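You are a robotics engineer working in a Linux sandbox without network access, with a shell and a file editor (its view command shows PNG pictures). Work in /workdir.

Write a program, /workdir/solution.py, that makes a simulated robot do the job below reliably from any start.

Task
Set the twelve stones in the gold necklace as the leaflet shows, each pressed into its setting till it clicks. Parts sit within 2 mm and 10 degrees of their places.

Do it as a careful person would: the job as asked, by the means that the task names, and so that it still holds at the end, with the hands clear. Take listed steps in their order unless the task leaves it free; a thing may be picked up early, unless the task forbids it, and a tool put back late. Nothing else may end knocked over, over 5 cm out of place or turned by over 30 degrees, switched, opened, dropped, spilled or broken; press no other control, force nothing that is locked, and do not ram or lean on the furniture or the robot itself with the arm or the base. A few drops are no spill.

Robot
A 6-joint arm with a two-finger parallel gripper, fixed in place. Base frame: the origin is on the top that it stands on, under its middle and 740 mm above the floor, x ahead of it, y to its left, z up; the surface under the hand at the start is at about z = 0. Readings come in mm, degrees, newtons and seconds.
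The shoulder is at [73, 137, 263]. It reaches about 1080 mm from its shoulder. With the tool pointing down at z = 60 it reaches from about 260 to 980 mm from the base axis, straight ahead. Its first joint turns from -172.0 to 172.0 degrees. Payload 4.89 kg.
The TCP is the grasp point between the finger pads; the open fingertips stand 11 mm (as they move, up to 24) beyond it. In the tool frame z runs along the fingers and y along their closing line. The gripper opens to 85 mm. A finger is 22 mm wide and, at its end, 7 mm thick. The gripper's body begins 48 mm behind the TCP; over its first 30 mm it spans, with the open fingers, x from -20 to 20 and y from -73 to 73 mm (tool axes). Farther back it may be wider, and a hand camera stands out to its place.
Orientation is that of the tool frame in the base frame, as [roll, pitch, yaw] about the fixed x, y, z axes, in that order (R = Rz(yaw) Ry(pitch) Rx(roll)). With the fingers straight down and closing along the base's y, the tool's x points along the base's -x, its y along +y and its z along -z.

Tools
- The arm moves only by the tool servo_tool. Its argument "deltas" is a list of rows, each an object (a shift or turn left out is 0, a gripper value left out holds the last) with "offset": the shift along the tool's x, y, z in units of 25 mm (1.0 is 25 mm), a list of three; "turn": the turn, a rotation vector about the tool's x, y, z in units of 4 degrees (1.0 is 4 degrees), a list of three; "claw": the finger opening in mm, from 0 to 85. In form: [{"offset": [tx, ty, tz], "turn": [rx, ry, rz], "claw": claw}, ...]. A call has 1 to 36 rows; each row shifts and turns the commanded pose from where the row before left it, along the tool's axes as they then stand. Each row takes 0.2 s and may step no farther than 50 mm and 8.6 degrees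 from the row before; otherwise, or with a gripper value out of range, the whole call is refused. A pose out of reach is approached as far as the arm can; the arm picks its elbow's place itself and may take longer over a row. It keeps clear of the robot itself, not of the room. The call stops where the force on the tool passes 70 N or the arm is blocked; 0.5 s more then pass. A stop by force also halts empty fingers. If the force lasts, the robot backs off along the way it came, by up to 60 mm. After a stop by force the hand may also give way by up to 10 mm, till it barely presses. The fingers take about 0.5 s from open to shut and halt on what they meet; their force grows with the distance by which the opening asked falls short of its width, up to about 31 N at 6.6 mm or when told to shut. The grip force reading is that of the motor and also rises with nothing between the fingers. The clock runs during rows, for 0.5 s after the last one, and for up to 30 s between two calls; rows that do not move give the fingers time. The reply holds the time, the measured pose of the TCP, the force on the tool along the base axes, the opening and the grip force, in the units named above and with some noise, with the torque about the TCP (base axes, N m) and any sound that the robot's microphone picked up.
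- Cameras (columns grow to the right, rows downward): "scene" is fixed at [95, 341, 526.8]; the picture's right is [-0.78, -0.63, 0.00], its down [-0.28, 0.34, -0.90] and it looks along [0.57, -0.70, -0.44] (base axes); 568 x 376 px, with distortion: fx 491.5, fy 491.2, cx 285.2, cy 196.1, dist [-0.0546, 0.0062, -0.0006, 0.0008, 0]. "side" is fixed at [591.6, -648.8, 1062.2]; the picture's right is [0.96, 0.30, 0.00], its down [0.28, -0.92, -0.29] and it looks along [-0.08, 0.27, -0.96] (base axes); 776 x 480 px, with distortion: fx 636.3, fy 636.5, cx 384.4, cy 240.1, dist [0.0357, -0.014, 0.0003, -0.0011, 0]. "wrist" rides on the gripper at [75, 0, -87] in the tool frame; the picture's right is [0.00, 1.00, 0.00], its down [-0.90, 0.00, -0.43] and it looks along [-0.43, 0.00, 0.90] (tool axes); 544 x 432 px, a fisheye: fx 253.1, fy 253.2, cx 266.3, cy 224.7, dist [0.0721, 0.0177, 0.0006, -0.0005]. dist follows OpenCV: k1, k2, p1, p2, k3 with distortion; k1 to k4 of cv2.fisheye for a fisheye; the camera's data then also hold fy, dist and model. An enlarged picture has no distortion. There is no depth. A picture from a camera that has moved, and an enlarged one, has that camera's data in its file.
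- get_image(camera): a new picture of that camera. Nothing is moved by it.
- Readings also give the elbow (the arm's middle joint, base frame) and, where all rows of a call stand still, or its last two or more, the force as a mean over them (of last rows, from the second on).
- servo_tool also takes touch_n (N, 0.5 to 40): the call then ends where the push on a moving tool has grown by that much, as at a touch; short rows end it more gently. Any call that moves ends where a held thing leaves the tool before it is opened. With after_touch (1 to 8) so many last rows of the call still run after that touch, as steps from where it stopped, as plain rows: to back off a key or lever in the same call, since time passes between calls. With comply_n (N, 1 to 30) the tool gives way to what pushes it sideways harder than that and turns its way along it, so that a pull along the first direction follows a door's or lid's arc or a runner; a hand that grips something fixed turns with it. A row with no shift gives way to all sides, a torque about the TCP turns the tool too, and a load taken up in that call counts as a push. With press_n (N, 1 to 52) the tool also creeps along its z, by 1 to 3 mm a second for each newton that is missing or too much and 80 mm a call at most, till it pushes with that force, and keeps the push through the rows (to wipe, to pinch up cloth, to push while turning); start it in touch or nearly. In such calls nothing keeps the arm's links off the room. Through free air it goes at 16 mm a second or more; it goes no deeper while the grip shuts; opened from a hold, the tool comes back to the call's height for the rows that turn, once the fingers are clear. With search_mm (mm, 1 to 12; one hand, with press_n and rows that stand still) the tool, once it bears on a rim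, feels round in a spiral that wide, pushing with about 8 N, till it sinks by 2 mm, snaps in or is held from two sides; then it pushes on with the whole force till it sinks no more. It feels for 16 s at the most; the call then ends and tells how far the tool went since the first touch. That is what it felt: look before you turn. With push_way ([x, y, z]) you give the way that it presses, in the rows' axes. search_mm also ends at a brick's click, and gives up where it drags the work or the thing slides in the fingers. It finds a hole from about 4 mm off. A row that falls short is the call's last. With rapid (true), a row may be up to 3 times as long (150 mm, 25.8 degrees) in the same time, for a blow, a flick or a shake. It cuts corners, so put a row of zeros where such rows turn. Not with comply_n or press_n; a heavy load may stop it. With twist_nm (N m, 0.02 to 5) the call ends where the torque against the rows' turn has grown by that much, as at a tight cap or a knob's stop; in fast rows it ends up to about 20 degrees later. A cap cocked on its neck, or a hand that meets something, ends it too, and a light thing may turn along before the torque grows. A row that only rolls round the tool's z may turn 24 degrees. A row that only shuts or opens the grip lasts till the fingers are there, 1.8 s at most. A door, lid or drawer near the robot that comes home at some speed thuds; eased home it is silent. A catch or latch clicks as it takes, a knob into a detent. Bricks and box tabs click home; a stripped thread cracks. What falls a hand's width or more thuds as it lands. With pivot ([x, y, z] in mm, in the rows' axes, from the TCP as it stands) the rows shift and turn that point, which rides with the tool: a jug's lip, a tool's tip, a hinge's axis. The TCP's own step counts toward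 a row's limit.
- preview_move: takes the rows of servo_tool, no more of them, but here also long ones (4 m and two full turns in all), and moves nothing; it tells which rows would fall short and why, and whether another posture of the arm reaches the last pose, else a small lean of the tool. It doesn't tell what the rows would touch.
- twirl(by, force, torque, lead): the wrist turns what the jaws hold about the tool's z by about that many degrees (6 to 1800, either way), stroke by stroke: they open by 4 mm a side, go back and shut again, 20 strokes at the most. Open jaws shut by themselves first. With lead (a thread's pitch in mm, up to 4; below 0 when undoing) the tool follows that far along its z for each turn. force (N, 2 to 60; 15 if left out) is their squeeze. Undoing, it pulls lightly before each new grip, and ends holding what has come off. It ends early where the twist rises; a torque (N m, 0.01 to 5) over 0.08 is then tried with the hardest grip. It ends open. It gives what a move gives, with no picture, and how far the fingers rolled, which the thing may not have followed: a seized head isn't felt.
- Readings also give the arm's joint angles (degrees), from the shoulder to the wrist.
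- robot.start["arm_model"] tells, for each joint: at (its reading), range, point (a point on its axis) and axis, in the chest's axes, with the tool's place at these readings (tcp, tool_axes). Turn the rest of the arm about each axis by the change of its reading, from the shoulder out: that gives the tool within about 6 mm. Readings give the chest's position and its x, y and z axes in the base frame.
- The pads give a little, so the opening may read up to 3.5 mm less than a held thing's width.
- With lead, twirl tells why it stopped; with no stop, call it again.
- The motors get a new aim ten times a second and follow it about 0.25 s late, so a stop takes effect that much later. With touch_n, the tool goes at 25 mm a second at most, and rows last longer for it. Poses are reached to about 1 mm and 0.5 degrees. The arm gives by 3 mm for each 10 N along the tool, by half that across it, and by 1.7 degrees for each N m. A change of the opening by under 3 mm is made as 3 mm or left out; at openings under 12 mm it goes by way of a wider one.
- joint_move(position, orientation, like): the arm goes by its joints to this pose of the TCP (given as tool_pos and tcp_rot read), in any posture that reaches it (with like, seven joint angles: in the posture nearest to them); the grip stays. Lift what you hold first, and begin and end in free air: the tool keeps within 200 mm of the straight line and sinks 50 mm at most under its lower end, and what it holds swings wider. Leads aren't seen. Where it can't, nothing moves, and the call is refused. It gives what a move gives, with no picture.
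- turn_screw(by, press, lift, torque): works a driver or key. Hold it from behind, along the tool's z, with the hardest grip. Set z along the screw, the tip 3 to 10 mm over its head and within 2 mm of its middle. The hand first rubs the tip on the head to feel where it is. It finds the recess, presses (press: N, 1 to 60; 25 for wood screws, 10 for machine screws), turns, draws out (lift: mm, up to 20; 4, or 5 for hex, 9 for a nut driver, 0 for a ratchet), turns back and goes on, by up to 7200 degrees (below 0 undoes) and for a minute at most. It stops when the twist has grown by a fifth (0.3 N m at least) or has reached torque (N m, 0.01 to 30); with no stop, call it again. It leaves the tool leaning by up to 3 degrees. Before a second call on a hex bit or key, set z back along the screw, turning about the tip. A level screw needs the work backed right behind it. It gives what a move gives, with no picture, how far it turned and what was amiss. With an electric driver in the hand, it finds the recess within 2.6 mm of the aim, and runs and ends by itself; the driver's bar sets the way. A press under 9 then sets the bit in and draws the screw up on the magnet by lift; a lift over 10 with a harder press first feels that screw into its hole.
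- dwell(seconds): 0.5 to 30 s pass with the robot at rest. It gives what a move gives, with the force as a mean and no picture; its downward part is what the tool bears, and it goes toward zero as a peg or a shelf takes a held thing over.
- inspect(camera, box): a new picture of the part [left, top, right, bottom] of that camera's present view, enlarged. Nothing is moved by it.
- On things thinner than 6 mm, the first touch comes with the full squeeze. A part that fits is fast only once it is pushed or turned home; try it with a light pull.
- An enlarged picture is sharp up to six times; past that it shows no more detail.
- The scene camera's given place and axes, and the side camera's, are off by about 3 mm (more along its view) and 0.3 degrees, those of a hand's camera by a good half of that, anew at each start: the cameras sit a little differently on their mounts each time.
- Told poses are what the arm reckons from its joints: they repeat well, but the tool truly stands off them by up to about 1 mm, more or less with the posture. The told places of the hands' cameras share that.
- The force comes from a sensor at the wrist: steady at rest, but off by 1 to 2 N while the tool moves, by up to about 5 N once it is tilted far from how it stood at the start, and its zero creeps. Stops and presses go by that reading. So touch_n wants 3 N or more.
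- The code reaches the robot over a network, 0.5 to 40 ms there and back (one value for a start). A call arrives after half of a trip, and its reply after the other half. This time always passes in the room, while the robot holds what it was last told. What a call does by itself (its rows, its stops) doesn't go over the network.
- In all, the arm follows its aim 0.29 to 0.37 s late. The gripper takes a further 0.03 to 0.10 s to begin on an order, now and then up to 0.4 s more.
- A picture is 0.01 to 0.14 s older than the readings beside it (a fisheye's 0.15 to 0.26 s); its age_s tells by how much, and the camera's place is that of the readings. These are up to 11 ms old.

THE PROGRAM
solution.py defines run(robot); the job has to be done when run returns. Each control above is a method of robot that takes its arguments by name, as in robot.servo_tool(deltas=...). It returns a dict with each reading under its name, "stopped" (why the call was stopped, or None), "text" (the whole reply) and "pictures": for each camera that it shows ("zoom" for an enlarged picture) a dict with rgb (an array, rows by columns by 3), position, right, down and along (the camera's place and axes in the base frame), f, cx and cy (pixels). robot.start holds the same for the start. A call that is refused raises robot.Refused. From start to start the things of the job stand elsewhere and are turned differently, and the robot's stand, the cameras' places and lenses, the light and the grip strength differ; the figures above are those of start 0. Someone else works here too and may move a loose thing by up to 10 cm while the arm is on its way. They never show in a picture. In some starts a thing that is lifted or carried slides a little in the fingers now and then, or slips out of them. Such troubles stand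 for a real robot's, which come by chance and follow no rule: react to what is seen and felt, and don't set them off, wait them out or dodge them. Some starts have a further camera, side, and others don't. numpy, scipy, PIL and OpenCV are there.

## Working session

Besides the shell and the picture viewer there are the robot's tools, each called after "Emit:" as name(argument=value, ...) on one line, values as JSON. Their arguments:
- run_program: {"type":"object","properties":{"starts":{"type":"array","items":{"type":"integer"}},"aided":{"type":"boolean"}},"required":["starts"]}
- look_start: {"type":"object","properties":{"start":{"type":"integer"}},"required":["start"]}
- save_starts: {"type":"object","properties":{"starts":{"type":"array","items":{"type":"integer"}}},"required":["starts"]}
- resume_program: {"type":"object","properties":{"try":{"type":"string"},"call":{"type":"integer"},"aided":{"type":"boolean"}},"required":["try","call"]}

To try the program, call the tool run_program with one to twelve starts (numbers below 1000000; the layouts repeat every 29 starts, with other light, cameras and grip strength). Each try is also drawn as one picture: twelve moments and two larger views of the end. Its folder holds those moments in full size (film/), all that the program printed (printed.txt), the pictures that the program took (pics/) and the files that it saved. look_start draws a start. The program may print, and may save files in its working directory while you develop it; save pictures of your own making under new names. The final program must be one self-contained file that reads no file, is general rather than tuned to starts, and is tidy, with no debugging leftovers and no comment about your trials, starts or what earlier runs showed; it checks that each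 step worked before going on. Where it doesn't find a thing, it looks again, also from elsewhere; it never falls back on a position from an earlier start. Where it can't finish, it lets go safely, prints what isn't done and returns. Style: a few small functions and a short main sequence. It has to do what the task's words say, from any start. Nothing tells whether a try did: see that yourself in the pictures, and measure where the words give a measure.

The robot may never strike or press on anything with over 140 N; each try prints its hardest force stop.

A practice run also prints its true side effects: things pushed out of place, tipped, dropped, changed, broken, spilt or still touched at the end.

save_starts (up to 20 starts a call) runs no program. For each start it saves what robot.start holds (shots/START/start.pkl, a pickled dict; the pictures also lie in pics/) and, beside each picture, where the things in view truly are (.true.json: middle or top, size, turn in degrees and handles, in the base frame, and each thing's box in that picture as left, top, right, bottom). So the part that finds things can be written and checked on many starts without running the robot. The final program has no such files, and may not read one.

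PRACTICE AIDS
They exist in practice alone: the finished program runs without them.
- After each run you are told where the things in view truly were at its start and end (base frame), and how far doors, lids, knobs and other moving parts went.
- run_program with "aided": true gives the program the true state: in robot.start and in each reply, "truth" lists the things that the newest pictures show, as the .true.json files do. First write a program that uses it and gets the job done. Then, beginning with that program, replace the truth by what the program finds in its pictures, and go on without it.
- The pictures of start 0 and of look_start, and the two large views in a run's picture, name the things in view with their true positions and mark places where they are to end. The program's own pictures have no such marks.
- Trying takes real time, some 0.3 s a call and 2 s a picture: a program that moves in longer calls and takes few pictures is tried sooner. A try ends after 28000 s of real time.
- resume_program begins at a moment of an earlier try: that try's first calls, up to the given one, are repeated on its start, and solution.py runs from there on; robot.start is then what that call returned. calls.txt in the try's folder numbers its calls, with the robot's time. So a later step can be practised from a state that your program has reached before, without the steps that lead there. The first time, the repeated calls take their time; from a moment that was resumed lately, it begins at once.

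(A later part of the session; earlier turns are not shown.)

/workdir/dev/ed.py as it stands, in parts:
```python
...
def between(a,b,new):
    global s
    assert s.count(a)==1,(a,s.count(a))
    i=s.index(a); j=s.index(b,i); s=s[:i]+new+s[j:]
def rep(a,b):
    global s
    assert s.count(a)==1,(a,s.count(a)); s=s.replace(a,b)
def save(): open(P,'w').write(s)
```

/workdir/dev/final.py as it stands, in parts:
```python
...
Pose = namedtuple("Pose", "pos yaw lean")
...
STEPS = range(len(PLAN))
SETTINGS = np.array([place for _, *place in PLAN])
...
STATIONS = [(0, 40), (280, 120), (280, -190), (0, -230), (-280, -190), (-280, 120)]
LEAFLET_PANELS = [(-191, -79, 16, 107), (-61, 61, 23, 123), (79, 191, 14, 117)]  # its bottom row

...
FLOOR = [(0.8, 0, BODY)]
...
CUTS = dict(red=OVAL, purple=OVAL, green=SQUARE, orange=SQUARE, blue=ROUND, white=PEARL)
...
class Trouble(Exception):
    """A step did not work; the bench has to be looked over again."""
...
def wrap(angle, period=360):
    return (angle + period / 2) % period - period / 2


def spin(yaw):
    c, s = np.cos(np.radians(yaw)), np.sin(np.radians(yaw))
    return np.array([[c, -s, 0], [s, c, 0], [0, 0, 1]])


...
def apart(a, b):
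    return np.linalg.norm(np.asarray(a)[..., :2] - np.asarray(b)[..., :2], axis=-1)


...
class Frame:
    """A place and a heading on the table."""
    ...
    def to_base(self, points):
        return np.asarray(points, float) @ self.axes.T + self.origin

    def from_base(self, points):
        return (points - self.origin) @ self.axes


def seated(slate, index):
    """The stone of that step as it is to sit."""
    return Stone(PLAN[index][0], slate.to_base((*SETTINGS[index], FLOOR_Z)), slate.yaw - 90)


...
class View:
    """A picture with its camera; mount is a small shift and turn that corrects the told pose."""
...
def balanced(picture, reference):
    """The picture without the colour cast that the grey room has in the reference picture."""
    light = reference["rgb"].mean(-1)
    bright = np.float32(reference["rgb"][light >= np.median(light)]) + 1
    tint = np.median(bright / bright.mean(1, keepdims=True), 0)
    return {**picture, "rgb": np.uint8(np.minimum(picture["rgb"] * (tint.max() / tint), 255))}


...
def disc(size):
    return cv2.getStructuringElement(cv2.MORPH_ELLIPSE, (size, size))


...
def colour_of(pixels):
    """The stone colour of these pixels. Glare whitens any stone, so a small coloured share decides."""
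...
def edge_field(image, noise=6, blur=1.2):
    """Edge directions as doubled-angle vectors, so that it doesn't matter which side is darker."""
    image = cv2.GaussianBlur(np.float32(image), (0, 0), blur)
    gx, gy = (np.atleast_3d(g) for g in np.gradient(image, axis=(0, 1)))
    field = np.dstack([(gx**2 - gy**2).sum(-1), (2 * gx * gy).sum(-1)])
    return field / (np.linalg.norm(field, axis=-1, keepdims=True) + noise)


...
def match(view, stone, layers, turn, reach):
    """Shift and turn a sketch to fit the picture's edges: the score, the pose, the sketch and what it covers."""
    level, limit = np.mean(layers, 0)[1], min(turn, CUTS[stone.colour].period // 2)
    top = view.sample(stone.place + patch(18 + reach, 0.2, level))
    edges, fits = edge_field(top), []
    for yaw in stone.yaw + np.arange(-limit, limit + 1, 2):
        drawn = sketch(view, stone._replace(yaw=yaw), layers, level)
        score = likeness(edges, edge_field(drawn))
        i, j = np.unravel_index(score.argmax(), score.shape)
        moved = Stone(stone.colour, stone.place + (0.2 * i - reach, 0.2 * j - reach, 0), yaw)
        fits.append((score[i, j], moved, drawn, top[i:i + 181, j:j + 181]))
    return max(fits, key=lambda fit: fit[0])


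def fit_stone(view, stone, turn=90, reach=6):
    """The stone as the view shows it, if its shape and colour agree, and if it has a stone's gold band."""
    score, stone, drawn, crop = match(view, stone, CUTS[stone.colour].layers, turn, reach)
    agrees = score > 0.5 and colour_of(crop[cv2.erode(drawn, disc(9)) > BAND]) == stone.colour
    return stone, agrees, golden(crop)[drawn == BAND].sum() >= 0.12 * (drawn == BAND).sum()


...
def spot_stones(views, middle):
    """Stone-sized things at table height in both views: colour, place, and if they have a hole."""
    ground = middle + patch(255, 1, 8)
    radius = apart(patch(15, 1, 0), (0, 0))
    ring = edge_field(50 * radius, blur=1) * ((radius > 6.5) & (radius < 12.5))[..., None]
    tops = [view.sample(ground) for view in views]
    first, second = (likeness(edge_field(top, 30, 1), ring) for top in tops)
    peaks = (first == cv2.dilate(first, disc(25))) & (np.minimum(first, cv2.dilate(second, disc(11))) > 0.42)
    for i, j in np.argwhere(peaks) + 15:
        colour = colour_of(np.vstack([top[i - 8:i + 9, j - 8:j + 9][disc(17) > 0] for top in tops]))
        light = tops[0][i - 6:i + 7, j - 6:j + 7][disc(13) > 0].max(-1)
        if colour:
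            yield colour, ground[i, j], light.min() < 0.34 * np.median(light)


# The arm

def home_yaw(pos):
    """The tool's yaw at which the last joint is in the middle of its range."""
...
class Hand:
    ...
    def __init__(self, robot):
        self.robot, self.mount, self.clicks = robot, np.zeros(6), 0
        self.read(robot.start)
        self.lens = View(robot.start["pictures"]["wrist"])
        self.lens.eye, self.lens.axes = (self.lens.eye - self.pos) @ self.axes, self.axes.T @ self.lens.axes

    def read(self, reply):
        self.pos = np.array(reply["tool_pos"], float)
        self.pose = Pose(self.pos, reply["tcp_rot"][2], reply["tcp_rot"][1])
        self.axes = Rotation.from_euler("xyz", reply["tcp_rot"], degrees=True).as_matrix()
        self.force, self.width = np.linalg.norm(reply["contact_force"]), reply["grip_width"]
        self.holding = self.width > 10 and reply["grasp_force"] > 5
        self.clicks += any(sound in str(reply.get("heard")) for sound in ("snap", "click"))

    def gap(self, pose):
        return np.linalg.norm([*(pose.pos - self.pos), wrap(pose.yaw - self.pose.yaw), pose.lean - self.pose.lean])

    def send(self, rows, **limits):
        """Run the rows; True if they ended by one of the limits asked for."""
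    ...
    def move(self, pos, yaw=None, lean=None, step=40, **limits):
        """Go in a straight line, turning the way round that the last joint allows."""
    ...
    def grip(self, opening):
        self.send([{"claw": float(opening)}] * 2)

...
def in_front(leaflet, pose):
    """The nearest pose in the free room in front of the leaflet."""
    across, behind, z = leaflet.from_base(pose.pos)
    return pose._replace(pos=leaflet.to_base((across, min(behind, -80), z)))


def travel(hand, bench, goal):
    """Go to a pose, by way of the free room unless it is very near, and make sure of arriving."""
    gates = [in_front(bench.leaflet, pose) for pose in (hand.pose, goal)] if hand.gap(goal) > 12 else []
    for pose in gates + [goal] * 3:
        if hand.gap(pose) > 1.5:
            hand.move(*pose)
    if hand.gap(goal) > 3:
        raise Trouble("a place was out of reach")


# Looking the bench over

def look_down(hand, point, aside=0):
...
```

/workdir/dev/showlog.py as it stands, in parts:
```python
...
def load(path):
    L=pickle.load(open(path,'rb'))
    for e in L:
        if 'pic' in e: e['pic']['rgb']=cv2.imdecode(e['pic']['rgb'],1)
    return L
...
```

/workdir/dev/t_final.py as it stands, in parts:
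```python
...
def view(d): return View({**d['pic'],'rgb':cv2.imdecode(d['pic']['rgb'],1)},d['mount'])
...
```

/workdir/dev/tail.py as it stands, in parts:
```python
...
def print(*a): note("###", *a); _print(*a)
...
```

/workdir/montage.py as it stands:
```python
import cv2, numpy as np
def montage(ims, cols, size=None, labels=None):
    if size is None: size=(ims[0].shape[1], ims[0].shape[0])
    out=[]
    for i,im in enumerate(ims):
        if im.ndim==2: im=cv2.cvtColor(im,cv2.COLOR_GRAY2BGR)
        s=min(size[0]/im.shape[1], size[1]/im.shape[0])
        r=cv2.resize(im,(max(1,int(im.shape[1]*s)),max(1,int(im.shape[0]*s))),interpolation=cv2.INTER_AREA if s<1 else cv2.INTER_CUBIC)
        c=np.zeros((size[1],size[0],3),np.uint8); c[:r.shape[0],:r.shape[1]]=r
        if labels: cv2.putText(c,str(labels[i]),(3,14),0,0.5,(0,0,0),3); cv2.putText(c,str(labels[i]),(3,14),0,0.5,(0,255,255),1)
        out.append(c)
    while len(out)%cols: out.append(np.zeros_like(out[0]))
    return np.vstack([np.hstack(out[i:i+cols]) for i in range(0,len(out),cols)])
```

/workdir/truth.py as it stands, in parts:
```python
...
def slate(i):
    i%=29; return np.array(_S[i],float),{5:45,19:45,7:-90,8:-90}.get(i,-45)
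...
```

```bash
cd /workdir && cat -n dev/final.py | sed -n 360,720p; cat dev/tail.py dev/mk.sh dev/ed.py dev/summ.py
```

```text
   360	    gates = [in_front(bench.leaflet, pose) for pose in (hand.pose, goal)] if hand.gap(goal) > 12 else []
   361	    for pose in gates + [goal] * 3:
   362	        if hand.gap(pose) > 1.5:
   363	            hand.move(*pose)
   364	    if hand.gap(goal) > 3:
   365	        raise Trouble("a place was out of reach")
   366	
   367	
   368	# Looking the bench over
   369	
   370	def look_down(hand, point, aside=0):
   371	    """Look at a point of the table from high above, leaning no more than the reach asks for."""
   372	    yaw = home_yaw(point)
   373	    for lean in range(0, 41, 5):
   374	        axes = tool_axes(yaw, lean)
   375	        ray, eye = axes @ (-0.17, 0, 0.985), axes @ hand.lens.eye
   376	        pose = Pose(point + ray * (HIGH_Z + eye[2] - point[2]) / ray[2] - eye + aside * axes[:, 1], yaw, lean)
   377	        if reachable(pose):
   378	            break
   379	    hand.move(*pose)
   380	    return hand.look(point, 210)
   381	
   382	
   383	def guess_slate(hand, bench, drift):
   384	    """Likely poses of the slate: as last seen, where the cameras show gold, then all round the arm."""
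   385	    if bench.slate:
   386	        yield bench.slate
   387	    spotted = sorted((spot_slate(hand.see(camera)) for camera in hand.robot.start["pictures"]), key=lambda s: -s[0])
   388	    sweep = [spin(turn) @ (680, 0, 0) for turn in (0, -35, -70, 35, 70)]
   389	    for point in [slate.origin for score, slate in spotted if score > 0.5] + sweep:
   390	        score, slate = spot_slate(look_down(hand, point + drift))
   391	        if score > 0.5:
   392	            yield slate
   393	
   394	
   395	def measure_slate(hand, bench, slate):
   396	    """Fit the slate's pose, and at first the camera's mount, to the settings as seen from three sides."""
   397	    sightings, empty, mount = [], set(), hand.mount
   398	    spread = np.repeat((3, 0.4), 3) * (0.01 if bench.clicked else 1)
   399	
   400	    def misfit(x):
   401	        errors = [View(picture, x[3:]).project(seated(Frame(*x[:3]), index).place) - pixel for picture, index, pixel in sightings]
   402	        return np.concatenate([*errors, (x[3:] - hand.mount) / spread])
   403	
   404	    for z, turn in ((HIGH_Z, 0), (170, -55), (190, 55)):
   405	        middle, yaw = slate.to_base((0, -15, FLOOR_Z)), slate.yaw - 90 + turn
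   406	        hand.move(at_height(middle - 28 * spin(yaw)[:, 0], z), yaw, 0)
   407	        view = hand.look(middle, 110)
   408	        floors = find_floors(view, slate, STEPS, 14)
   409	        found = floors | find_seated(view, slate, bench.clicked - set(floors))
   410	        if len(found) < 6:
   411	            return False
   412	        empty |= set(floors)
   413	        sightings += [(view.picture, index, view.project(place)) for index, place in found.items()]
   414	        fit = least_squares(misfit, [*slate.origin[:2], slate.yaw, *mount], loss="soft_l1").x
   415	        slate, mount = Frame(*fit[:3]), fit[3:]
   416	    hand.mount, bench.slate, bench.empty = mount, slate, empty
   417	    bench.clicked -= empty
   418	    return True
   419	
   420	
   421	def panel_rims(grow):
   422	    """Points round the edges of the leaflet's lowest pictures; it leans back by 30 degrees."""
   423	    points = []
   424	    for left, right, low, high in np.add(LEAFLET_PANELS, (-grow, grow, -grow, grow)):
   425	        corners = np.array([(left, low), (right, low), (right, high), (left, high)])
   426	        points += list(np.linspace(corners, np.roll(corners, 1, 0), 4, endpoint=False))
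   427	    return np.vstack(points) @ [(1, 0, 0), (0, 0.5, 0.866)]
   428	
   429	
   430	def find_leaflet(hand, slate, drift):
   431	    """Where the leaflet stands, from the contrast between its pictures and their white margins."""
   432	    hand.move(slate.to_base((0, 20, HIGH_Z + 30)) + drift, slate.yaw - 90, 25)
   433	    view, rims = hand.see("wrist"), np.vstack([panel_rims(-6), panel_rims(5)])
   434	    best = np.array([0, 170, 0])
   435	    for spans, counts in (((180, 90, 24), (61, 31, 21)), ((6, 6, 2.4), (9, 9, 9))):
   436	        trials = best + grid(*[np.linspace(-s, s, n) for s, n in zip(spans, counts)]).reshape(-1, 3)
   437	        lights = [view.sample(slate.to_base([Frame(*trial).to_base(rims) for trial in some])).mean(-1)
   438	                  for some in np.array_split(trials, 4)]
   439	        inner, outer = np.split(np.vstack(lights), 2, axis=1)
   440	        contrast = np.minimum(outer - inner, 70).mean(1)
   441	        best = trials[contrast.argmax()]
   442	    if contrast.max() < 35:
   443	        raise Trouble("the leaflet was not found")
   444	    return Frame(*slate.to_base((*best[:2], 0))[:2], slate.yaw + best[2])
   445	
   446	
   447	def resting_place(view, slate, point):
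   448	    """Where a stone seen at this point lies: on the bib, on the slate or on the table."""
   449	    local = slate.from_base(view.along_sight(point, SLATE_Z + 8))[:2]
   450	    z = FLOOR_Z if apart(local, SETTINGS).min() < 22 else SLATE_Z if (np.abs(local) < SLATE_HALF).all() else 0
   451	    return at_height(view.along_sight(point, z + 8), z)
   452	
   453	
   454	def find_stones(hand, bench, drift):
   455	    """List the loose stones from pairs of views all round the slate; coloured and central sightings count first."""
   456	    known = [seated(bench.slate, index) for index in bench.empty | bench.clicked]
   457	    sightings, bench.loose = [], []
   458	    for station in STATIONS:
   459	        middle = bench.slate.to_base((*station, 0)) + drift
   460	        views = [look_down(hand, middle, aside) for aside in (-35, 35)]
   461	        for colour, point, holed in spot_stones(views, middle):
   462	            sightings.append(((colour == "white", apart(point, middle)), views[0], colour, point, holed))
   463	    for _, view, colour, point, holed in sorted(sightings, key=lambda sighting: sighting[0]):
   464	        place = resting_place(view, bench.slate, point)
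   465	        if all(apart(place, other.place) > 10 for other in known + bench.loose):
   466	            bench.loose.append(fit_stone(view, Stone(colour, place, 0), reach=4)[0])
   467	            bench.doubtful += [place] if holed else []
   468	
   469	
   470	def look_over(hand, bench, attempt):
   471	    """Find the slate, the leaflet and the stones, from somewhat other places at each attempt."""
   472	    drift = spin(137 * attempt) @ (50 if attempt else 0, 0, 0)
   473	    if not any(measure_slate(hand, bench, guess) for guess in guess_slate(hand, bench, drift)):
   474	        raise Trouble("the necklace was not found")
   475	    bench.leaflet = find_leaflet(hand, bench.slate, drift)
   476	    find_stones(hand, bench, drift)
   477	
   478	
   479	# Choosing a grasp
   480	
   481	def hand_balls(opening):
   482	    """The fingers, the gripper's body and the camera as balls: x, y, z in the tool frame and radius."""
   483	    side = [(x, opening / 2 + 3.5, 20.5, 4.5) for x in (-8, 0, 8)]
   484	    side += [(0, opening / 2 + 3, 5, 12), (0, opening / 2 + 13, -20, 17), (0, 42, -45, 19), (0, 50, -68, 22)]
   485	    middle = [(0, 0, -68, 35), (0, 0, -110, 42), (0, 0, -170, 44), (0, 0, -240, 62), (81, 0, -96, 23), (-43, 0, -95, 28)]
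   486	    return np.array(side + [(x, -y, z, r) for x, y, z, r in side] + middle)
   487	
   488	
   489	def clearance(bench, pose, opening):
   490	    """The least gap between the hand and the leaflet, the slate or the stones lying about."""
   491	    balls = hand_balls(opening)
   492	    centres = pose.pos + balls[:, :3] @ tool_axes(pose.yaw, pose.lean).T
   493	    across, behind, z = bench.leaflet.from_base(centres).T
   494	    beyond = [(np.abs(across) - 216, 0.5 * z - 0.866 * behind - 6, z - 271),
   495	              (np.abs(bench.slate.from_base(centres)) - (*SLATE_HALF, SLATE_Z)).T]
   496	    for stone in bench.loose + [seated(bench.slate, index) for index in bench.clicked]:
   497	        beyond.append((apart(centres, stone.place) - 11.5, z - stone.place[2] - STONE_HEIGHT - 1))
   498	    return min((np.linalg.norm(np.maximum(gaps, 0), axis=0) - balls[:, 3]).min() for gaps in beyond)
   499	
   500	
   501	def grasp_pose(place, yaw, lean):
   502	    """The pose that takes a stone lying here, with the fingertips just clear of what it lies on."""
   503	    if not lean:
   504	        return Pose(place + (0, 0, GRIP_Z), yaw, 0)
   505	    s, c = np.sin(np.radians(lean)), np.cos(np.radians(lean))
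   506	    lowest_corner = place + spin(yaw) @ (11 * max(c - 2 * s, 0.2), 0, 1.5)
   507	    return Pose(lowest_corner - tool_axes(yaw, lean) @ (11, 0, TIP), yaw, lean)
   508	
   509	
   510	def plan_grasp(bench, stone, tries):
   511	    """The best grasp, its opening, and if it is upright and square. Each new try favours another turn."""
   512	    cut, options, best = CUTS[stone.colour], [], (np.inf, None)
   513	    favoured = bench.slate.yaw - 90 + 65 * tries
   514	    for turn, lean in grid(np.arange(-180, 180, 5), np.arange(0, 46, 5)).reshape(-1, 2):
   515	        yaw, skew = stone.yaw + turn, abs(wrap(turn, cut.period))
   516	        if skew <= 25 or skew >= 85:
   517	            cost = abs(wrap(yaw - favoured)) / 10 + (30 if lean or skew else 0) + lean + min(skew, 30) / 2
   518	            options.append((cost, yaw, lean, skew))
   519	    for cost, yaw, lean, skew in sorted(options):
   520	        if cost > best[0]:
   521	            break
   522	        grasp, opening = grasp_pose(stone.place, yaw, lean), cut.width + (18 if skew else 10)
   523	        entry = np.linspace(hovering(grasp).pos, in_front(bench.leaflet, hovering(grasp)).pos, 4)
   524	        way = [grasp] + [grasp._replace(pos=pos) for pos in entry]
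   525	        if all(map(reachable, way)):
   526	            room = min(clearance(bench, pose, opening) for pose in way)
   527	            cost += 10 * max(4 - room, 0) + 100 * max(-room, 0)
   528	            if cost < best[0]:
   529	                best = cost, (grasp, opening, not (lean or skew))
   530	    if best[1] is None:
   531	        raise Trouble(f"the {stone.colour} stone is out of reach")
   532	    return best[1]
   533	
   534	
   535	# Handling the stones
   536	
   537	def approach(hand, bench, stone, tries):
   538	    """Hover over the stone with the fingers ready for it."""
   539	    grasp, opening, square = plan_grasp(bench, stone, tries)
   540	    if abs(hand.width - opening) > 3:
   541	        hand.grip(opening)
   542	    travel(hand, bench, hovering(grasp))
   543	    return grasp, square
   544	
   545	
   546	def lift(hand, bench, stone):
   547	    """Lift the gripped stone, gently at first: one that is fast in its setting stays there."""
   548	    if hand.move(hand.pos + (0, 0, 8), step=2, touch_n=5):
   549	        bench.clicked |= {i for i in STEPS if apart(seated(bench.slate, i).place, stone.place) < 3}
   550	        raise Trouble(f"the {stone.colour} stone did not come free")
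   551	    hand.move(*hovering(hand.pose))
   552	
   553	
   554	def pick_up(hand, bench, stone, tries):
   555	    """Take the stone. Gives its place in the tool frame, or None if it is held aslant or askew."""
   556	    approach(hand, bench, stone, tries)
   557	    stone, agrees, banded = fit_stone(hand.look(stone.place + (0, 0, 6), 40), stone)
   558	    if not (agrees and banded):
   559	        raise Trouble(f"the {stone.colour} stone is not where it was")
   560	    grasp, square = approach(hand, bench, stone, tries)
   561	    hand.move(*grasp, step=5, touch_n=8)
   562	    if hand.gap(grasp) > 3:
   563	        raise Trouble(f"something is in the way of the {stone.colour} stone")
   564	    hand.grip(0)
   565	    if not hand.holding or (square and abs(hand.width - CUTS[stone.colour].width) > 1.5):
   566	        raise Trouble(f"the {stone.colour} stone was not gripped well")
   567	    held, bench.taken_from = (stone.place - hand.pos) @ hand.axes, grasp
   568	    lift(hand, bench, stone)
   569	    return held if square else None
   570	
   571	
   572	def put_down(hand, bench, pose):
   573	    """Lower the held stone till it touches, let go and rise."""
   574	    travel(hand, bench, hovering(pose))
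   575	    hand.move(pose.pos - (0, 0, 3), step=3, touch_n=4)
   576	    hand.grip(hand.width + 10)
   577	    hand.move(*hovering(hand.pose))
   578	
   579	
   580	def park(hand, bench, colour):
   581	    """Leave the held stone on the slate, where there is room and reach to take it squarely."""
   582	    place, stones = bench.slate.to_base(PARKING), bench.loose
   583	    if any(apart(place, stone.place) < 30 for stone in stones):
   584	        place = place + bench.slate.axes @ (0, 40, 0)
   585	    put_down(hand, bench, grasp_pose(place, bench.slate.yaw - 160, bench.taken_from.lean))
   586	    return fit_stone(hand.look(place + (0, 0, 6), 40), Stone(colour, place, 0), reach=9)[0]
   587	
   588	
   589	def fetch(hand, bench, wanted):
   590	    """Get hold of the likeliest stone of the wanted colour, upright and square."""
   591	    stones = [stone for stone in bench.loose if stone.colour == wanted.colour]
   592	    if not stones:
   593	        raise Trouble(f"no {wanted.colour} stone was found")
   594	    stone = min(stones, key=lambda stone: (bench.doubts(stone), apart(stone.place, wanted.place)))
   595	    tries = bench.doubts(stone)
   596	    bench.doubtful.append(stone.place)
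   597	    bench.loose = [other for other in bench.loose if other is not stone]
   598	    held = pick_up(hand, bench, stone, tries)
   599	    if held is None:
   600	        held = pick_up(hand, bench, park(hand, bench, stone.colour), tries)
   601	    if held is None:
   602	        raise Trouble(f"the {stone.colour} stone could not be taken squarely")
   603	    return held
   604	
   605	
   606	def line_up(hand, bench, index, held):
   607	    """Carry the stone to its setting. One picture of both gives the hand's place for seating it."""
   608	    wanted = seated(bench.slate, index)
   609	    beside = wanted.place - tool_axes(wanted.yaw, 0) @ (held + (10, 0, 0))
   610	    travel(hand, bench, hovering(Pose(beside, wanted.yaw, 0)))
   611	    view = hand.look(hand.pos + hand.axes @ (3, 0, 28), 30)
   612	    expected = Stone(wanted.colour, hand.pos + hand.axes @ held, hand.pose.yaw)
   613	    stone, agrees, _ = fit_stone(view, expected, turn=0)
   614	    if not (hand.holding and agrees) or apart(stone.place, expected.place) > 3.5:
   615	        raise Trouble(f"the {wanted.colour} stone has moved in the fingers")
   616	    floor = find_floors(view, bench.slate, [index], 7).get(index)
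   617	    if floor is None:
   618	        raise Trouble(f"the {wanted.colour} stone's setting is not where it was")
   619	    bench.slate.origin = bench.slate.origin + floor - wanted.place
   620	    return hand.pos + floor - stone.place
   621	
   622	
   623	def insert(hand, goal):
   624	    """Lower the stone till it touches, feel it into its setting and let go."""
   625	    hand.move(goal + (0, 0, 9))
   626	    hand.move(goal - (0, 0, 2), step=1.5, touch_n=5)
   627	    hand.send([STILL] * 4, press_n=20, search_mm=4)
   628	    hand.grip(hand.width + 8)
   629	    hand.move(*hovering(hand.pose))
   630	
   631	
   632	def press_home(hand, place):
   633	    """Press on the stone's top with shut fingers, harder step by step, till it clicks."""
   634	    clicks, depth, top = hand.clicks, 0, place + (0, 0, STONE_HEIGHT + TIP)
   635	    hand.grip(0)
   636	    hand.move(top + (0, 0, 8))
   637	    hand.move(top - (0, 0, 4), step=1.5, touch_n=5)
   638	    while hand.clicks == clicks and hand.force < 58 and depth < 30:
   639	        hand.advance(2.5)
   640	        depth += 2.5
   641	    hand.advance(-depth - 5)
   642	    hand.move(*hovering(hand.pose))
   643	
   644	
   645	def set_stone(hand, bench, index):
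   646	    goal = line_up(hand, bench, index, fetch(hand, bench, seated(bench.slate, index)))
   647	    wanted, clicks = seated(bench.slate, index), hand.clicks
   648	    insert(hand, goal)
   649	    if hand.clicks == clicks:
   650	        stone, agrees, _ = fit_stone(hand.look(wanted.place + (0, 0, 6), 40), wanted, turn=20)
   651	        if agrees and apart(stone.place, wanted.place) < 3 and abs(stone.yaw - wanted.yaw) < 10:
   652	            press_home(hand, wanted.place)
   653	    if hand.clicks == clicks:
   654	        raise Trouble(f"the {wanted.colour} stone did not click into its setting")
   655	    bench.clicked.add(index)
   656	
   657	
   658	def check_necklace(hand, bench):
   659	    """Make sure that every setting shows the stone that belongs in it."""
   660	    middle = bench.slate.to_base((0, -15, FLOOR_Z))
   661	    travel(hand, bench, Pose(at_height(middle, 150), bench.slate.yaw - 90, 0))
   662	    hand.grip(85)
   663	    found = find_seated(hand.look(middle, 110), bench.slate, bench.clicked)
   664	    if sum(apart(place, seated(bench.slate, index).place) < 3 for index, place in found.items()) < len(PLAN):
   665	        raise Trouble("not all the stones were seen in their settings")
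   666	
   667	
   668	def withdraw(hand, bench):
   669	    """Put a carried stone back where it was taken, let go, and rise above everything."""
   670	    if hand.holding and hand.pos[2] > CARRY_Z - 10:
   671	        put_down(hand, bench, bench.taken_from)
   672	    if hand.pos[2] < CARRY_Z - 2:
   673	        hand.grip(min(hand.width + 10, 85))
   674	        hand.move(*hovering(hand.pose))
   675	    if bench.leaflet and hand.pos[2] < HIGH_Z - 5:
   676	        hand.move(*in_front(bench.leaflet, hand.pose))
   677	    hand.move(at_height(hand.pos, max(hand.pos[2], HIGH_Z)))
   678	    hand.grip(85)
   679	
   680	
   681	def run(robot):
   682	    hand, bench = Hand(robot), Bench()
   683	    for attempt in range(ATTEMPTS):
   684	        try:
   685	            withdraw(hand, bench)
   686	            look_over(hand, bench, attempt)
   687	            for index in sorted(set(STEPS) - bench.clicked):
   688	                set_stone(hand, bench, index)
   689	            check_necklace(hand, bench)
   690	            print("All twelve stones are set.")
   691	            break
   692	        except (Trouble, robot.Refused) as trouble:
   693	            print(f"With {len(bench.clicked)} stones set: {trouble}")
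   694	    else:
   695	        left = [colour for index, (colour, *_) in enumerate(PLAN) if index not in bench.clicked]
   696	        print("Not done:", ", ".join(left) or "the last check of the necklace")
   697	    with suppress(Trouble, robot.Refused):
   698	        withdraw(hand, bench)


# ---------------------------------------------------------------- dev logging
import pickle, sys, traceback, time
LOG, OUT = [], open("dev.txt", "w")
_print = print
def note(*a): _print(*a, file=OUT, flush=True)
def print(*a): note("###", *a); _print(*a)
def caller(n=2):
    f, names = sys._getframe(n), []
    while f and f.f_code.co_name not in ("_run", "run"):
        if f.f_code.co_name not in ("send", "move", "<genexpr>", "<listcomp>", "<dictcomp>", "look", "see", "logged", "_send"): names.append(f.f_code.co_name)
        f = f.f_back
    return names or ["run"]
_read = Hand.read
def read(self, reply):
    _read(self, reply); self.reply = reply; HAND[0] = self
    names = caller()
    if "__init__" in names: return reply
    note("  ", "<".join(names[:3]), "t", reply["time"], self.pos.round(1), round(self.pose.yaw), round(self.pose.lean), "F", reply["contact_force"], "w", self.width, reply["grasp_force"],
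             (reply["stopped"] or "")[:60], reply.get("heard") or "", [k[:12] for k in reply if "reach" in k] or "")
    return reply
Hand.read = read
class Spy:
    def __init__(self, robot): self.r = robot; self.n = 0
    def __getattr__(self, k):
        v = getattr(self.r, k)
        if k not in ("inspect", "get_image"): return v
        def logged(**a):
            reply = v(**a); names = caller(); h = HAND[0]
            p = dict(list(reply["pictures"].values())[0]); p["rgb"] = cv2.imencode(".png", p["rgb"])[1]
            LOG.append(dict(tag=names[0], pic=p, pos=h.pos, axes=h.axes, mount=h.mount, width=h.width, truth=reply.get("truth"), stack=names))
            note("   pic", len(LOG) - 1, names[0], reply.get("heard") or "")
            return reply
        return logged
HAND = [None]
def logged(name, show):
    f = globals()[name]
    def logged(*a, **k):
        t = time.process_time(); r = f(*a, **k); note(name.upper(), show(r, *a, **k), "cpu", round(time.process_time() - t, 1)); return r
    globals()[name] = logged
np.set_printoptions(suppress=True, precision=1, linewidth=200)
_fit = fit_stone
_match = match
SCORE = [0]
def match(*a):
    r = _match(*a); SCORE[0] = round(float(r[0]), 2); return r
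def fit_stone(view, stone, turn=90, reach=6):
    r = _fit(view, stone, turn, reach); who = caller()[0]
    if who not in ("find_stones",): note("FIT", who, stone.colour, (r[0].place - stone.place)[:2], round(r[0].yaw - stone.yaw), SCORE[0], r[1], r[2])
    if LOG and "pic" in LOG[-1]: LOG[-1].setdefault("fits", []).append((who, tuple(stone), tuple(r[0]), r[1], r[2]))
    return r
logged("measure_slate", lambda r, h, b, s: (r, b.slate and (b.slate.origin[:2], round(b.slate.yaw, 1)), h.mount.round(2).tolist(), b.empty))
logged("find_leaflet", lambda r, h, s, d: (s.from_base(r.origin)[:2], round(r.yaw - s.yaw, 1)))
logged("find_stones", lambda r, h, b, d: [(s.colour, *b.slate.from_base(s.place).round().astype(int).tolist(), int(b.doubts(s))) for s in b.loose])
logged("plan_grasp", lambda r, b, s, n: (s.colour, b.slate.from_base(s.place), "turn", round(wrap(r[0].yaw - b.slate.yaw + 90)), "lean", int(r[0].lean), r[2], "room", round(float(clearance(b, r[0], r[1])), 1)))
logged("find_floors", lambda r, v, s, i, re: (len(r), {k: (p - seated(s, k).place)[:2] for k, p in r.items()} if len(r) < 3 else ""))
logged("line_up", lambda r, h, b, i, held: (i, "held", held, "goal", r))
logged("set_stone", lambda r, h, b, i: i)
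_run = run
def run(robot):
    try:
        _run(Spy(robot))
    except Exception:
        note(traceback.format_exc()); raise
    finally:
        pickle.dump(LOG, open("log.pkl", "wb"))
#!/bin/bash
cat /workdir/dev/final.py /workdir/dev/tail.py > /workdir/solution.py
P='/workdir/dev/final.py'
s=open(P).read()
def between(a,b,new):
    global s
    assert s.count(a)==1,(a,s.count(a))
    i=s.index(a); j=s.index(b,i); s=s[:i]+new+s[j:]
def rep(a,b):
    global s
    assert s.count(a)==1,(a,s.count(a)); s=s.replace(a,b)
def save(): open(P,'w').write(s)
import sys,glob,re,pickle,numpy as np
sys.path[:0]=['/workdir','/workdir/dev']
for d in sorted(glob.glob(f'/workdir/runs/{sys.argv[1]}*')):
    T=open(d+'/dev.txt').read().splitlines()
    g=lambda p:[l for l in T if l.startswith(p)]
    sc={w:min([float(l.split()[-3]) for l in g('FIT '+w) if l.split()[-2]=='True'],default=0) for w in('pick_up','line_up','find_seated','park')}
    leans=sorted({int(re.search(r"'lean', (\d+)",l)[1]) for l in g('PLAN_GRASP')}) if 0 else max(int(re.search(r"'lean', (\d+)",l)[1]) for l in g('PLAN_GRASP'))
    F=max(np.linalg.norm(eval(re.search(r' F (\[.*?\])',l)[1])) for l in T if ' F [' in l)
    print(d[14:],'t',re.findall(r' t ([\d.]+) ',' '.join(T))[-1],sc,'lean',leans,'parks',len(g('FIT park')),'presses',len(g('FIT set_stone')),'F',round(F),'short',sum('out of reach' in l for l in T),[l[4:] for l in g('###')][:-1], g('###')[-1][4:14])
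```

```bash
cd /workdir/dev && cp final.py final_v1.py && cat > e15.py <<'EOF'
from ed import *
# 4: dark stones
rep("edges, fits = edge_field(top), []", "edges, fits = edge_field(16 * np.sqrt(np.float32(top))), []")
rep("agrees = score > 0.5 and", "agrees = score > 0.46 and")
# 5 and colour in both views
between('''        colour = colour_of(np.vstack([top[i - 8''', '''

# The arm''', '''        colour, again = (colour_of(top[i - 8:i + 9, j - 8:j + 9][disc(17) > 0]) for top in tops)
        light = tops[0][i - 6:i + 7, j - 6:j + 7][disc(13) > 0].max(-1)
        if colour and colour == again:
            yield colour, ground[i, j], light.min() < 0.42 * np.median(light)
''')
# 2
rep('''        self.robot, self.mount, self.clicks = robot, np.zeros(6), 0
''','''        self.robot, self.mount, self.clicks, self.shut = robot, np.zeros(6), 0, False
''')
rep('''self.holding = self.width > 10 and reply["grasp_force"] > 5''','''self.holding = self.shut and self.width > 10 and reply["grasp_force"] > 5''')
rep('''        self.send([{"claw": float(opening)}] * 2)''','''        self.shut = opening == 0
        self.send([{"claw": float(opening)}] * 2)''')
# 1
between('def travel(hand, bench, goal):','''

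# Looking the bench over''','''def travel(hand, bench, goal):
    """Go to a pose, by way of the free room unless it is very near, and feel the way from there."""
    if hand.gap(goal) > 12:
        for gate in in_front(bench.leaflet, hand.pose), in_front(bench.leaflet, goal):
            if hand.gap(gate) > 1.5:
                hand.move(*gate)
    for _ in range(3):
        if hand.gap(goal) > 1.5 and hand.move(*goal, step=10, touch_n=8):
            raise Trouble("the hand met something on its way")
    if hand.gap(goal) > 3:
        raise Trouble("a place was out of reach")
''')
rep('''def resting_place(view, slate, point):''','''def hidden(leaflet, view, point):
    """Whether the line of sight to the point meets the leaflet."""
    eye, point = leaflet.from_base(view.eye), leaflet.from_base(point)
    share = eye @ LEAFLET_FACE / ((eye - point) @ LEAFLET_FACE)
    across, _, z = eye + share * (point - eye)
    return 0 < share < 1 and abs(across) < LEAFLET_HALF and z < LEAFLET_TOP


def resting_place(view, slate, point):''')
rep('''            sightings.append(((colour == "white", apart(point, middle)), views[0], colour, point, holed))''',
'''            if not hidden(bench.leaflet, views[0], point):
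                sightings.append(((colour == "white", apart(point, middle)), views[0], colour, point, holed))''')
rep('''LEAFLET_PANELS = [''','''LEAFLET_HALF, LEAFLET_TOP = 216, 271
LEAFLET_UP, LEAFLET_FACE = np.array([0, 0.5, 0.866]), np.array([0, -0.866, 0.5])  # it leans back
LEAFLET_PANELS = [''')
rep('''lowest pictures; it leans back by 30 degrees."""''','''lowest pictures."""''')
rep("@ [(1, 0, 0), (0, 0.5, 0.866)]","@ [(1, 0, 0), LEAFLET_UP]")
rep('''    across, behind, z = bench.leaflet.from_base(centres).T
    beyond = [(np.abs(across) - 216, 0.5 * z - 0.866 * behind - 6, z - 271),
''','''    local, z = bench.leaflet.from_base(centres), centres[:, 2]
    beyond = [(np.abs(local[:, 0]) - LEAFLET_HALF, local @ LEAFLET_FACE - 6, z - LEAFLET_TOP),
''')
rep('''            if cost < best[0]:
                best = cost, (grasp''','''            if room > -8 and cost < best[0]:
                best = cost, (grasp''')
# 3
rep("One picture of both gives the hand's place for seating it.","One picture of both gives the hand's pose for seating it.")
rep("fit_stone(view, expected, turn=0)","fit_stone(view, expected, turn=12)")
rep('''    return hand.pos + floor - stone.place
''','''    turn = wrap(wanted.yaw - stone.yaw)
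    return Pose(floor + spin(turn) @ (hand.pos - stone.place), hand.pose.yaw + turn, 0)
''')
rep('''    hand.move(goal + (0, 0, 9))
    hand.move(goal - (0, 0, 2), step=1.5, touch_n=5)
''','''    hand.move(goal.pos + (0, 0, 11), goal.yaw)
    hand.move(goal.pos - (0, 0, 2), step=1.5, touch_n=5)
''')
rep("abs(stone.yaw - wanted.yaw) < 10","abs(stone.yaw - wanted.yaw) < 7")
save()
EOF
python3 e15.py && diff final_v1.py final.py | head -150; ls; sed -n 1,60p t_held.py
```

```text
26a27,28
> LEAFLET_HALF, LEAFLET_TOP = 216, 271
> LEAFLET_UP, LEAFLET_FACE = np.array([0, 0.5, 0.866]), np.array([0, -0.866, 0.5])  # it leans back
204c206
<     edges, fits = edge_field(top), []
---
>     edges, fits = edge_field(16 * np.sqrt(np.float32(top))), []
217c219
<     agrees = score > 0.5 and colour_of(crop[cv2.erode(drawn, disc(9)) > BAND]) == stone.colour
---
>     agrees = score > 0.46 and colour_of(crop[cv2.erode(drawn, disc(9)) > BAND]) == stone.colour
261c263
<         colour = colour_of(np.vstack([top[i - 8:i + 9, j - 8:j + 9][disc(17) > 0] for top in tops]))
---
>         colour, again = (colour_of(top[i - 8:i + 9, j - 8:j + 9][disc(17) > 0]) for top in tops)
263,264c265,266
<         if colour:
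<             yield colour, ground[i, j], light.min() < 0.34 * np.median(light)
---
>         if colour and colour == again:
>             yield colour, ground[i, j], light.min() < 0.42 * np.median(light)
290c292
<         self.robot, self.mount, self.clicks = robot, np.zeros(6), 0
---
>         self.robot, self.mount, self.clicks, self.shut = robot, np.zeros(6), 0, False
300c302
<         self.holding = self.width > 10 and reply["grasp_force"] > 5
---
>         self.holding = self.shut and self.width > 10 and reply["grasp_force"] > 5
331a334
>         self.shut = opening == 0
359,363c362,369
<     """Go to a pose, by way of the free room unless it is very near, and make sure of arriving."""
<     gates = [in_front(bench.leaflet, pose) for pose in (hand.pose, goal)] if hand.gap(goal) > 12 else []
<     for pose in gates + [goal] * 3:
<         if hand.gap(pose) > 1.5:
<             hand.move(*pose)
---
>     """Go to a pose, by way of the free room unless it is very near, and feel the way from there."""
>     if hand.gap(goal) > 12:
>         for gate in in_front(bench.leaflet, hand.pose), in_front(bench.leaflet, goal):
>             if hand.gap(gate) > 1.5:
>                 hand.move(*gate)
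>     for _ in range(3):
>         if hand.gap(goal) > 1.5 and hand.move(*goal, step=10, touch_n=8):
>             raise Trouble("the hand met something on its way")
422c428
<     """Points round the edges of the leaflet's lowest pictures; it leans back by 30 degrees."""
---
>     """Points round the edges of the leaflet's lowest pictures."""
427c433
<     return np.vstack(points) @ [(1, 0, 0), (0, 0.5, 0.866)]
---
>     return np.vstack(points) @ [(1, 0, 0), LEAFLET_UP]
446a453,460
> def hidden(leaflet, view, point):
>     """Whether the line of sight to the point meets the leaflet."""
>     eye, point = leaflet.from_base(view.eye), leaflet.from_base(point)
>     share = eye @ LEAFLET_FACE / ((eye - point) @ LEAFLET_FACE)
>     across, _, z = eye + share * (point - eye)
>     return 0 < share < 1 and abs(across) < LEAFLET_HALF and z < LEAFLET_TOP
> 
> 
462c476,477
<             sightings.append(((colour == "white", apart(point, middle)), views[0], colour, point, holed))
---
>             if not hidden(bench.leaflet, views[0], point):
>                 sightings.append(((colour == "white", apart(point, middle)), views[0], colour, point, holed))
493,494c508,509
<     across, behind, z = bench.leaflet.from_base(centres).T
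<     beyond = [(np.abs(across) - 216, 0.5 * z - 0.866 * behind - 6, z - 271),
---
>     local, z = bench.leaflet.from_base(centres), centres[:, 2]
>     beyond = [(np.abs(local[:, 0]) - LEAFLET_HALF, local @ LEAFLET_FACE - 6, z - LEAFLET_TOP),
528c543
<             if cost < best[0]:
---
>             if room > -8 and cost < best[0]:
607c622
<     """Carry the stone to its setting. One picture of both gives the hand's place for seating it."""
---
>     """Carry the stone to its setting. One picture of both gives the hand's pose for seating it."""
613c628
<     stone, agrees, _ = fit_stone(view, expected, turn=0)
---
>     stone, agrees, _ = fit_stone(view, expected, turn=12)
620c635,636
<     return hand.pos + floor - stone.place
---
>     turn = wrap(wanted.yaw - stone.yaw)
>     return Pose(floor + spin(turn) @ (hand.pos - stone.place), hand.pose.yaw + turn, 0)
625,626c641,642
<     hand.move(goal + (0, 0, 9))
<     hand.move(goal - (0, 0, 2), step=1.5, touch_n=5)
---
>     hand.move(goal.pos + (0, 0, 11), goal.yaw)
>     hand.move(goal.pos - (0, 0, 2), step=1.5, touch_n=5)
651c667
<         if agrees and apart(stone.place, wanted.place) < 3 and abs(stone.yaw - wanted.yaw) < 10:
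---
>         if agrees and apart(stone.place, wanted.place) < 3 and abs(stone.yaw - wanted.yaw) < 7:
a1.py
a2.py
a3.py
a4.py
core1.py
core2.py
e1.py
e15.py
e2.py
e3.py
e4.py
ed.py
final.py
final_v1.py
fit1.py
lib0.py
main1.py
main2.py
main3.py
mk.sh
mkset.py
moved.py
pr.sh
showlog.py
slates.py
summ.py
surv1.py
t_bundle.py
t_col.py
t_col2.py
t_final.py
t_fit.py
t_floor.py
t_floor2.py
t_floor3.py
t_held.py
t_held2.py
t_leaf.py
t_misc.py
t_model.py
t_slide.py
t_surv.py
t_surv2.py
tail.py
why.py
import sys,glob,pickle,re; sys.path[:0]=['/workdir','/workdir/dev']
import final; from final import *; from showlog import load; from montage import montage
np.set_printoptions(suppress=True,precision=2,linewidth=200)
def kind_of(t): return next((k for k in CUTS if k in t["name"]), None)
E=[];H={}
for f in sorted(glob.glob('runs/014*/log.pkl')):
    L=load(f); ref={'rgb':cv2.imread(f[:-7]+'pics/000_wrist.png')[...,::-1]}; known={}
    for e in L:
        for t in e['truth'] or []:
            if 'bead' in t['name']: known[tuple(t['centre'])]=t
    for e in L:
        if e['tag']=='line_up':
            st=Stone(*e['fits'][0][1]); t=min(e['truth'],key=lambda t:np.linalg.norm(t['centre']-st.place))
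            E.append((View(balanced(e['pic'],ref),e['mount']),st,t,e))
        if e['tag']=='look_down' and 'find_stones' in e['stack']:
            v=View(balanced(e['pic'],ref),e['mount'])
            for t in [t for t in e['truth'] if 'bead' not in t['name']]+list(known.values()):
                c=at_height(t['centre'],0); px=v.project(c)
                if not kind_of(t) or t['centre'][2]>12 or not((px>25)&(px<(520,470))).all(): continue
                S=[p for _,p,_ in spot_stones([v,v],c) if apart(p,c)<7] if 0 else None
                top=v.sample(c+patch(22,1,8)); radius=apart(patch(15,1,0),(0,0)); ring=edge_field(50*radius,blur=1)*((radius>6.5)&(radius<12.5))[...,None]
                sc=likeness(edge_field(top,30,1),ring)
                if sc.max()<0.42: continue
                i,j=np.array(np.unravel_index(sc.argmax(),sc.shape))+15; l=top[i-6:i+7,j-6:j+7][disc(13)>0].max(-1); H.setdefault(t['name'],[]).append(l.min()/np.median(l))
for k,r in H.items(): print(k,len(r),np.percentile(r,[0,5,25,50,75,95,100]))
ef=final.edge_field
for name,fn in (('plain',ef),('sqrt',lambda im,noise=6,blur=1.2: ef(16*np.sqrt(np.float32(im)) if im.ndim==3 else im,noise,blur))):
    final.edge_field=fn; R={}
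    for v,st,t,e in E:
        sc,s,_,_=match(v,st,CUTS[st.colour].layers,12,6)
        wrong=max(match(v,st._replace(place=st.place+e['axes']@(d,0,0)),CUTS[st.colour].layers,12,3)[0] for d in(-8,8))
        R.setdefault(st.colour,[]).append((sc,wrong,s.yaw-st.yaw,wrap(s.yaw-t['yaw']+90,CUTS[st.colour].period),apart(s.place,st.place)))
    for k,r in R.items():
        r=np.array(r); print(name,k,len(r),'score',np.percentile(r[:,0],[0,50]),'wrong',np.percentile(r[:,1],[50,100]),'skew',np.unique(r[:,2].round(),return_counts=True),'err',np.percentile(r[:,3],[0,50,100]),'shift',r[:,4].max().round(1))
```

```bash
cd /workdir && cat dev/showlog.py | head -20; cat > dev/t_new.py <<'EOF'
import sys,glob,pickle,re; sys.path[:0]=['/workdir','/workdir/dev']
import final, final_v1; from final import *; from showlog import load
from multiprocessing import Pool
np.set_printoptions(suppress=True,precision=2,linewidth=200)
def kind_of(t): return next((k for k in CUTS if k in t["name"]), None) if 'bead' not in t['name'] else None
def one(f):
    L=load(f); ref={'rgb':cv2.imread(f[:-7]+'pics/000_wrist.png')[...,::-1]}; out=[f[5:30]]
    T=open(f[:-7]+'dev.txt').read()
    m=re.search(r"MEASURE_SLATE \(True, \(array\(\[ *(\S+), +(\S+)\]\), (?:np.float64\()?([-\d.]+)",T); slate=Frame(*map(float,m.groups()))
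    m=re.search(r"FIND_LEAFLET \(array\(\[ *(\S+) *, +(\S+) *\]\), (?:np.float64\()?([-\d.]+)",T); u,v,a=map(float,m.groups()); leaf=Frame(*slate.to_base((u,v,0))[:2],slate.yaw+a)
    E=[e for e in L if e['tag']=='look_down' and 'find_stones' in e['stack']][:12]
    known={}
    for e in E:
        for t in e['truth']:
            if kind_of(t) or 'bead' in t['name']: known[tuple(np.round(np.array(t['centre'])/3))]=t
    for mod in (final_v1,final):
        hits={k:[] for k in known}; false=[]
        for k,st in enumerate(STATIONS):
            mid=slate.to_base((*st,0)); views=[mod.View(balanced(e['pic'],ref),e['mount']) for e in E[2*k:2*k+2]]
            for c,p,h in mod.spot_stones(views,mid):
                if mod is final and hidden(leaf,views[0],p): continue
                key=min(known,key=lambda k:apart(known[k]['centre'],p))
                if apart(known[key]['centre'],p)<10: hits[key].append(c+('*' if h else ''))
                elif apart(slate.from_base(p),SETTINGS).min()>15: false.append((c,*slate.from_base(p)[:2].round().tolist(),h))
        bad=[(known[k]['name'],h) for k,h in hits.items() if (kind_of(known[k]) and (not h or set(h)!={kind_of(known[k])})) or (not kind_of(known[k]) and any(x[-1]!='*' for x in h))]
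        out.append(f"  {mod.__name__} n {sum(len(h) for k,h in hits.items() if kind_of(known[k]))} bad {bad} false {false}")
    for mod in (final_v1,final):
        S=[]
        for e in [e for e in L if e['tag']=='measure_slate'][:3]:
            v=View(balanced(e['pic'],ref),e['mount'])
            S+=[mod.match(v,seated(slate,i),FLOOR,0,8)[0] for i in STEPS]
        out.append(f"  floors {mod.__name__} {np.percentile(S,[0,10,50])}")
    return '\n'.join(out)
with Pool(4) as p:
    for o in p.imap(one,sorted(glob.glob('runs/014*/log.pkl'))): print(o)
EOF
nproc; time python3 dev/t_new.py
```

```text
import sys,pickle,cv2,numpy as np
sys.path.insert(0,'/workdir')
from montage import montage
def load(path):
    L=pickle.load(open(path,'rb'))
    for e in L:
        if 'pic' in e: e['pic']['rgb']=cv2.imdecode(e['pic']['rgb'],1)
    return L
if __name__=='__main__':
    L=load(sys.argv[1]); tags=sys.argv[2].split(','); size=int(sys.argv[3]); cols=int(sys.argv[4])
    E=[(i,e) for i,e in enumerate(L) if e['tag'] in tags]
    if len(sys.argv)>5: E=E[int(sys.argv[5]):int(sys.argv[6])]
    cv2.imwrite('tmp/m.png',montage([e['pic']['rgb'][...,::-1] for i,e in E],cols,(size,size),[f"{i} {e['tag']}" for i,e in E]))
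2
014_start58/log.pkl
  final_v1 n 28 bad [('blue barrel bead', ['blue*', 'blue'])] false []
  final n 28 bad [] false []
  floors final_v1 [0.91 0.92 0.95]
  floors final [0.88 0.89 0.92]
014_start59/log.pkl
  final_v1 n 30 bad [('blue barrel bead', ['blue']), ('blue barrel bead', ['blue', 'blue'])] false [('green', 53.0, 229.0, np.False_)]
  final n 30 bad [('blue barrel bead', ['blue'])] false []
  floors final_v1 [0.94 0.95 0.96]
  floors final [0.92 0.93 0.95]
014_start60/log.pkl
  final_v1 n 26 bad [('blue barrel bead', ['blue*', 'blue'])] false [('green', 5.0, 232.0, np.False_)]
  final n 26 bad [('round blue stone', ['blue', 'blue*', 'blue'])] false []
  floors final_v1 [0.92 0.94 0.95]
  floors final [0.9  0.93 0.94]
014_start61/log.pkl
  final_v1 n 26 bad [('blue barrel bead', ['blue*', 'blue'])] false [('green', -1.0, 237.0, np.False_)]
  final n 26 bad [] false []
  floors final_v1 [0.87 0.92 0.95]
  floors final [0.85 0.89 0.92]
014_start62/log.pkl
  final_v1 n 25 bad [('blue barrel bead', ['blue', 'blue*'])] false [('green', -0.0, 271.0, np.False_)]
  final n 25 bad [('oval purple stone', ['purple*', 'purple', 'purple'])] false []
  floors final_v1 [0.91 0.94 0.95]
  floors final [0.89 0.92 0.93]
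014_start64/log.pkl
  final_v1 n 29 bad [('square green stone', ['green', 'green*', 'green'])] false []
  final n 29 bad [('square green stone', ['green', 'green*', 'green'])] false []
  floors final_v1 [0.91 0.93 0.95]
  floors final [0.9  0.92 0.93]
014_start66/log.pkl
  final_v1 n 29 bad [('blue barrel bead', ['blue'])] false []
  final n 29 bad [] false []
  floors final_v1 [0.93 0.94 0.95]
  floors final [0.9  0.92 0.94]
014_start67/log.pkl
  final_v1 n 28 bad [] false []
  final n 28 bad [] false []
  floors final_v1 [0.87 0.91 0.93]
  floors final [0.87 0.89 0.92]
014_start68/log.pkl
  final_v1 n 33 bad [('blue barrel bead', ['blue*', 'blue'])] false []
  final n 33 bad [] false []
  floors final_v1 [0.91 0.93 0.95]
  floors final [0.91 0.92 0.93]
014_start69/log.pkl
  final_v1 n 29 bad [('blue barrel bead', ['blue', 'blue'])] false []
  final n 29 bad [] false []
  floors final_v1 [0.92 0.93 0.95]
  floors final [0.89 0.9  0.93]
real	0m18.880s
user	0m31.908s
sys	0m2.489s
```

```bash
cd /workdir && dev/mk.sh && python3 -c "import ast;ast.parse(open('solution.py').read())"
```

```text
(no output)
```

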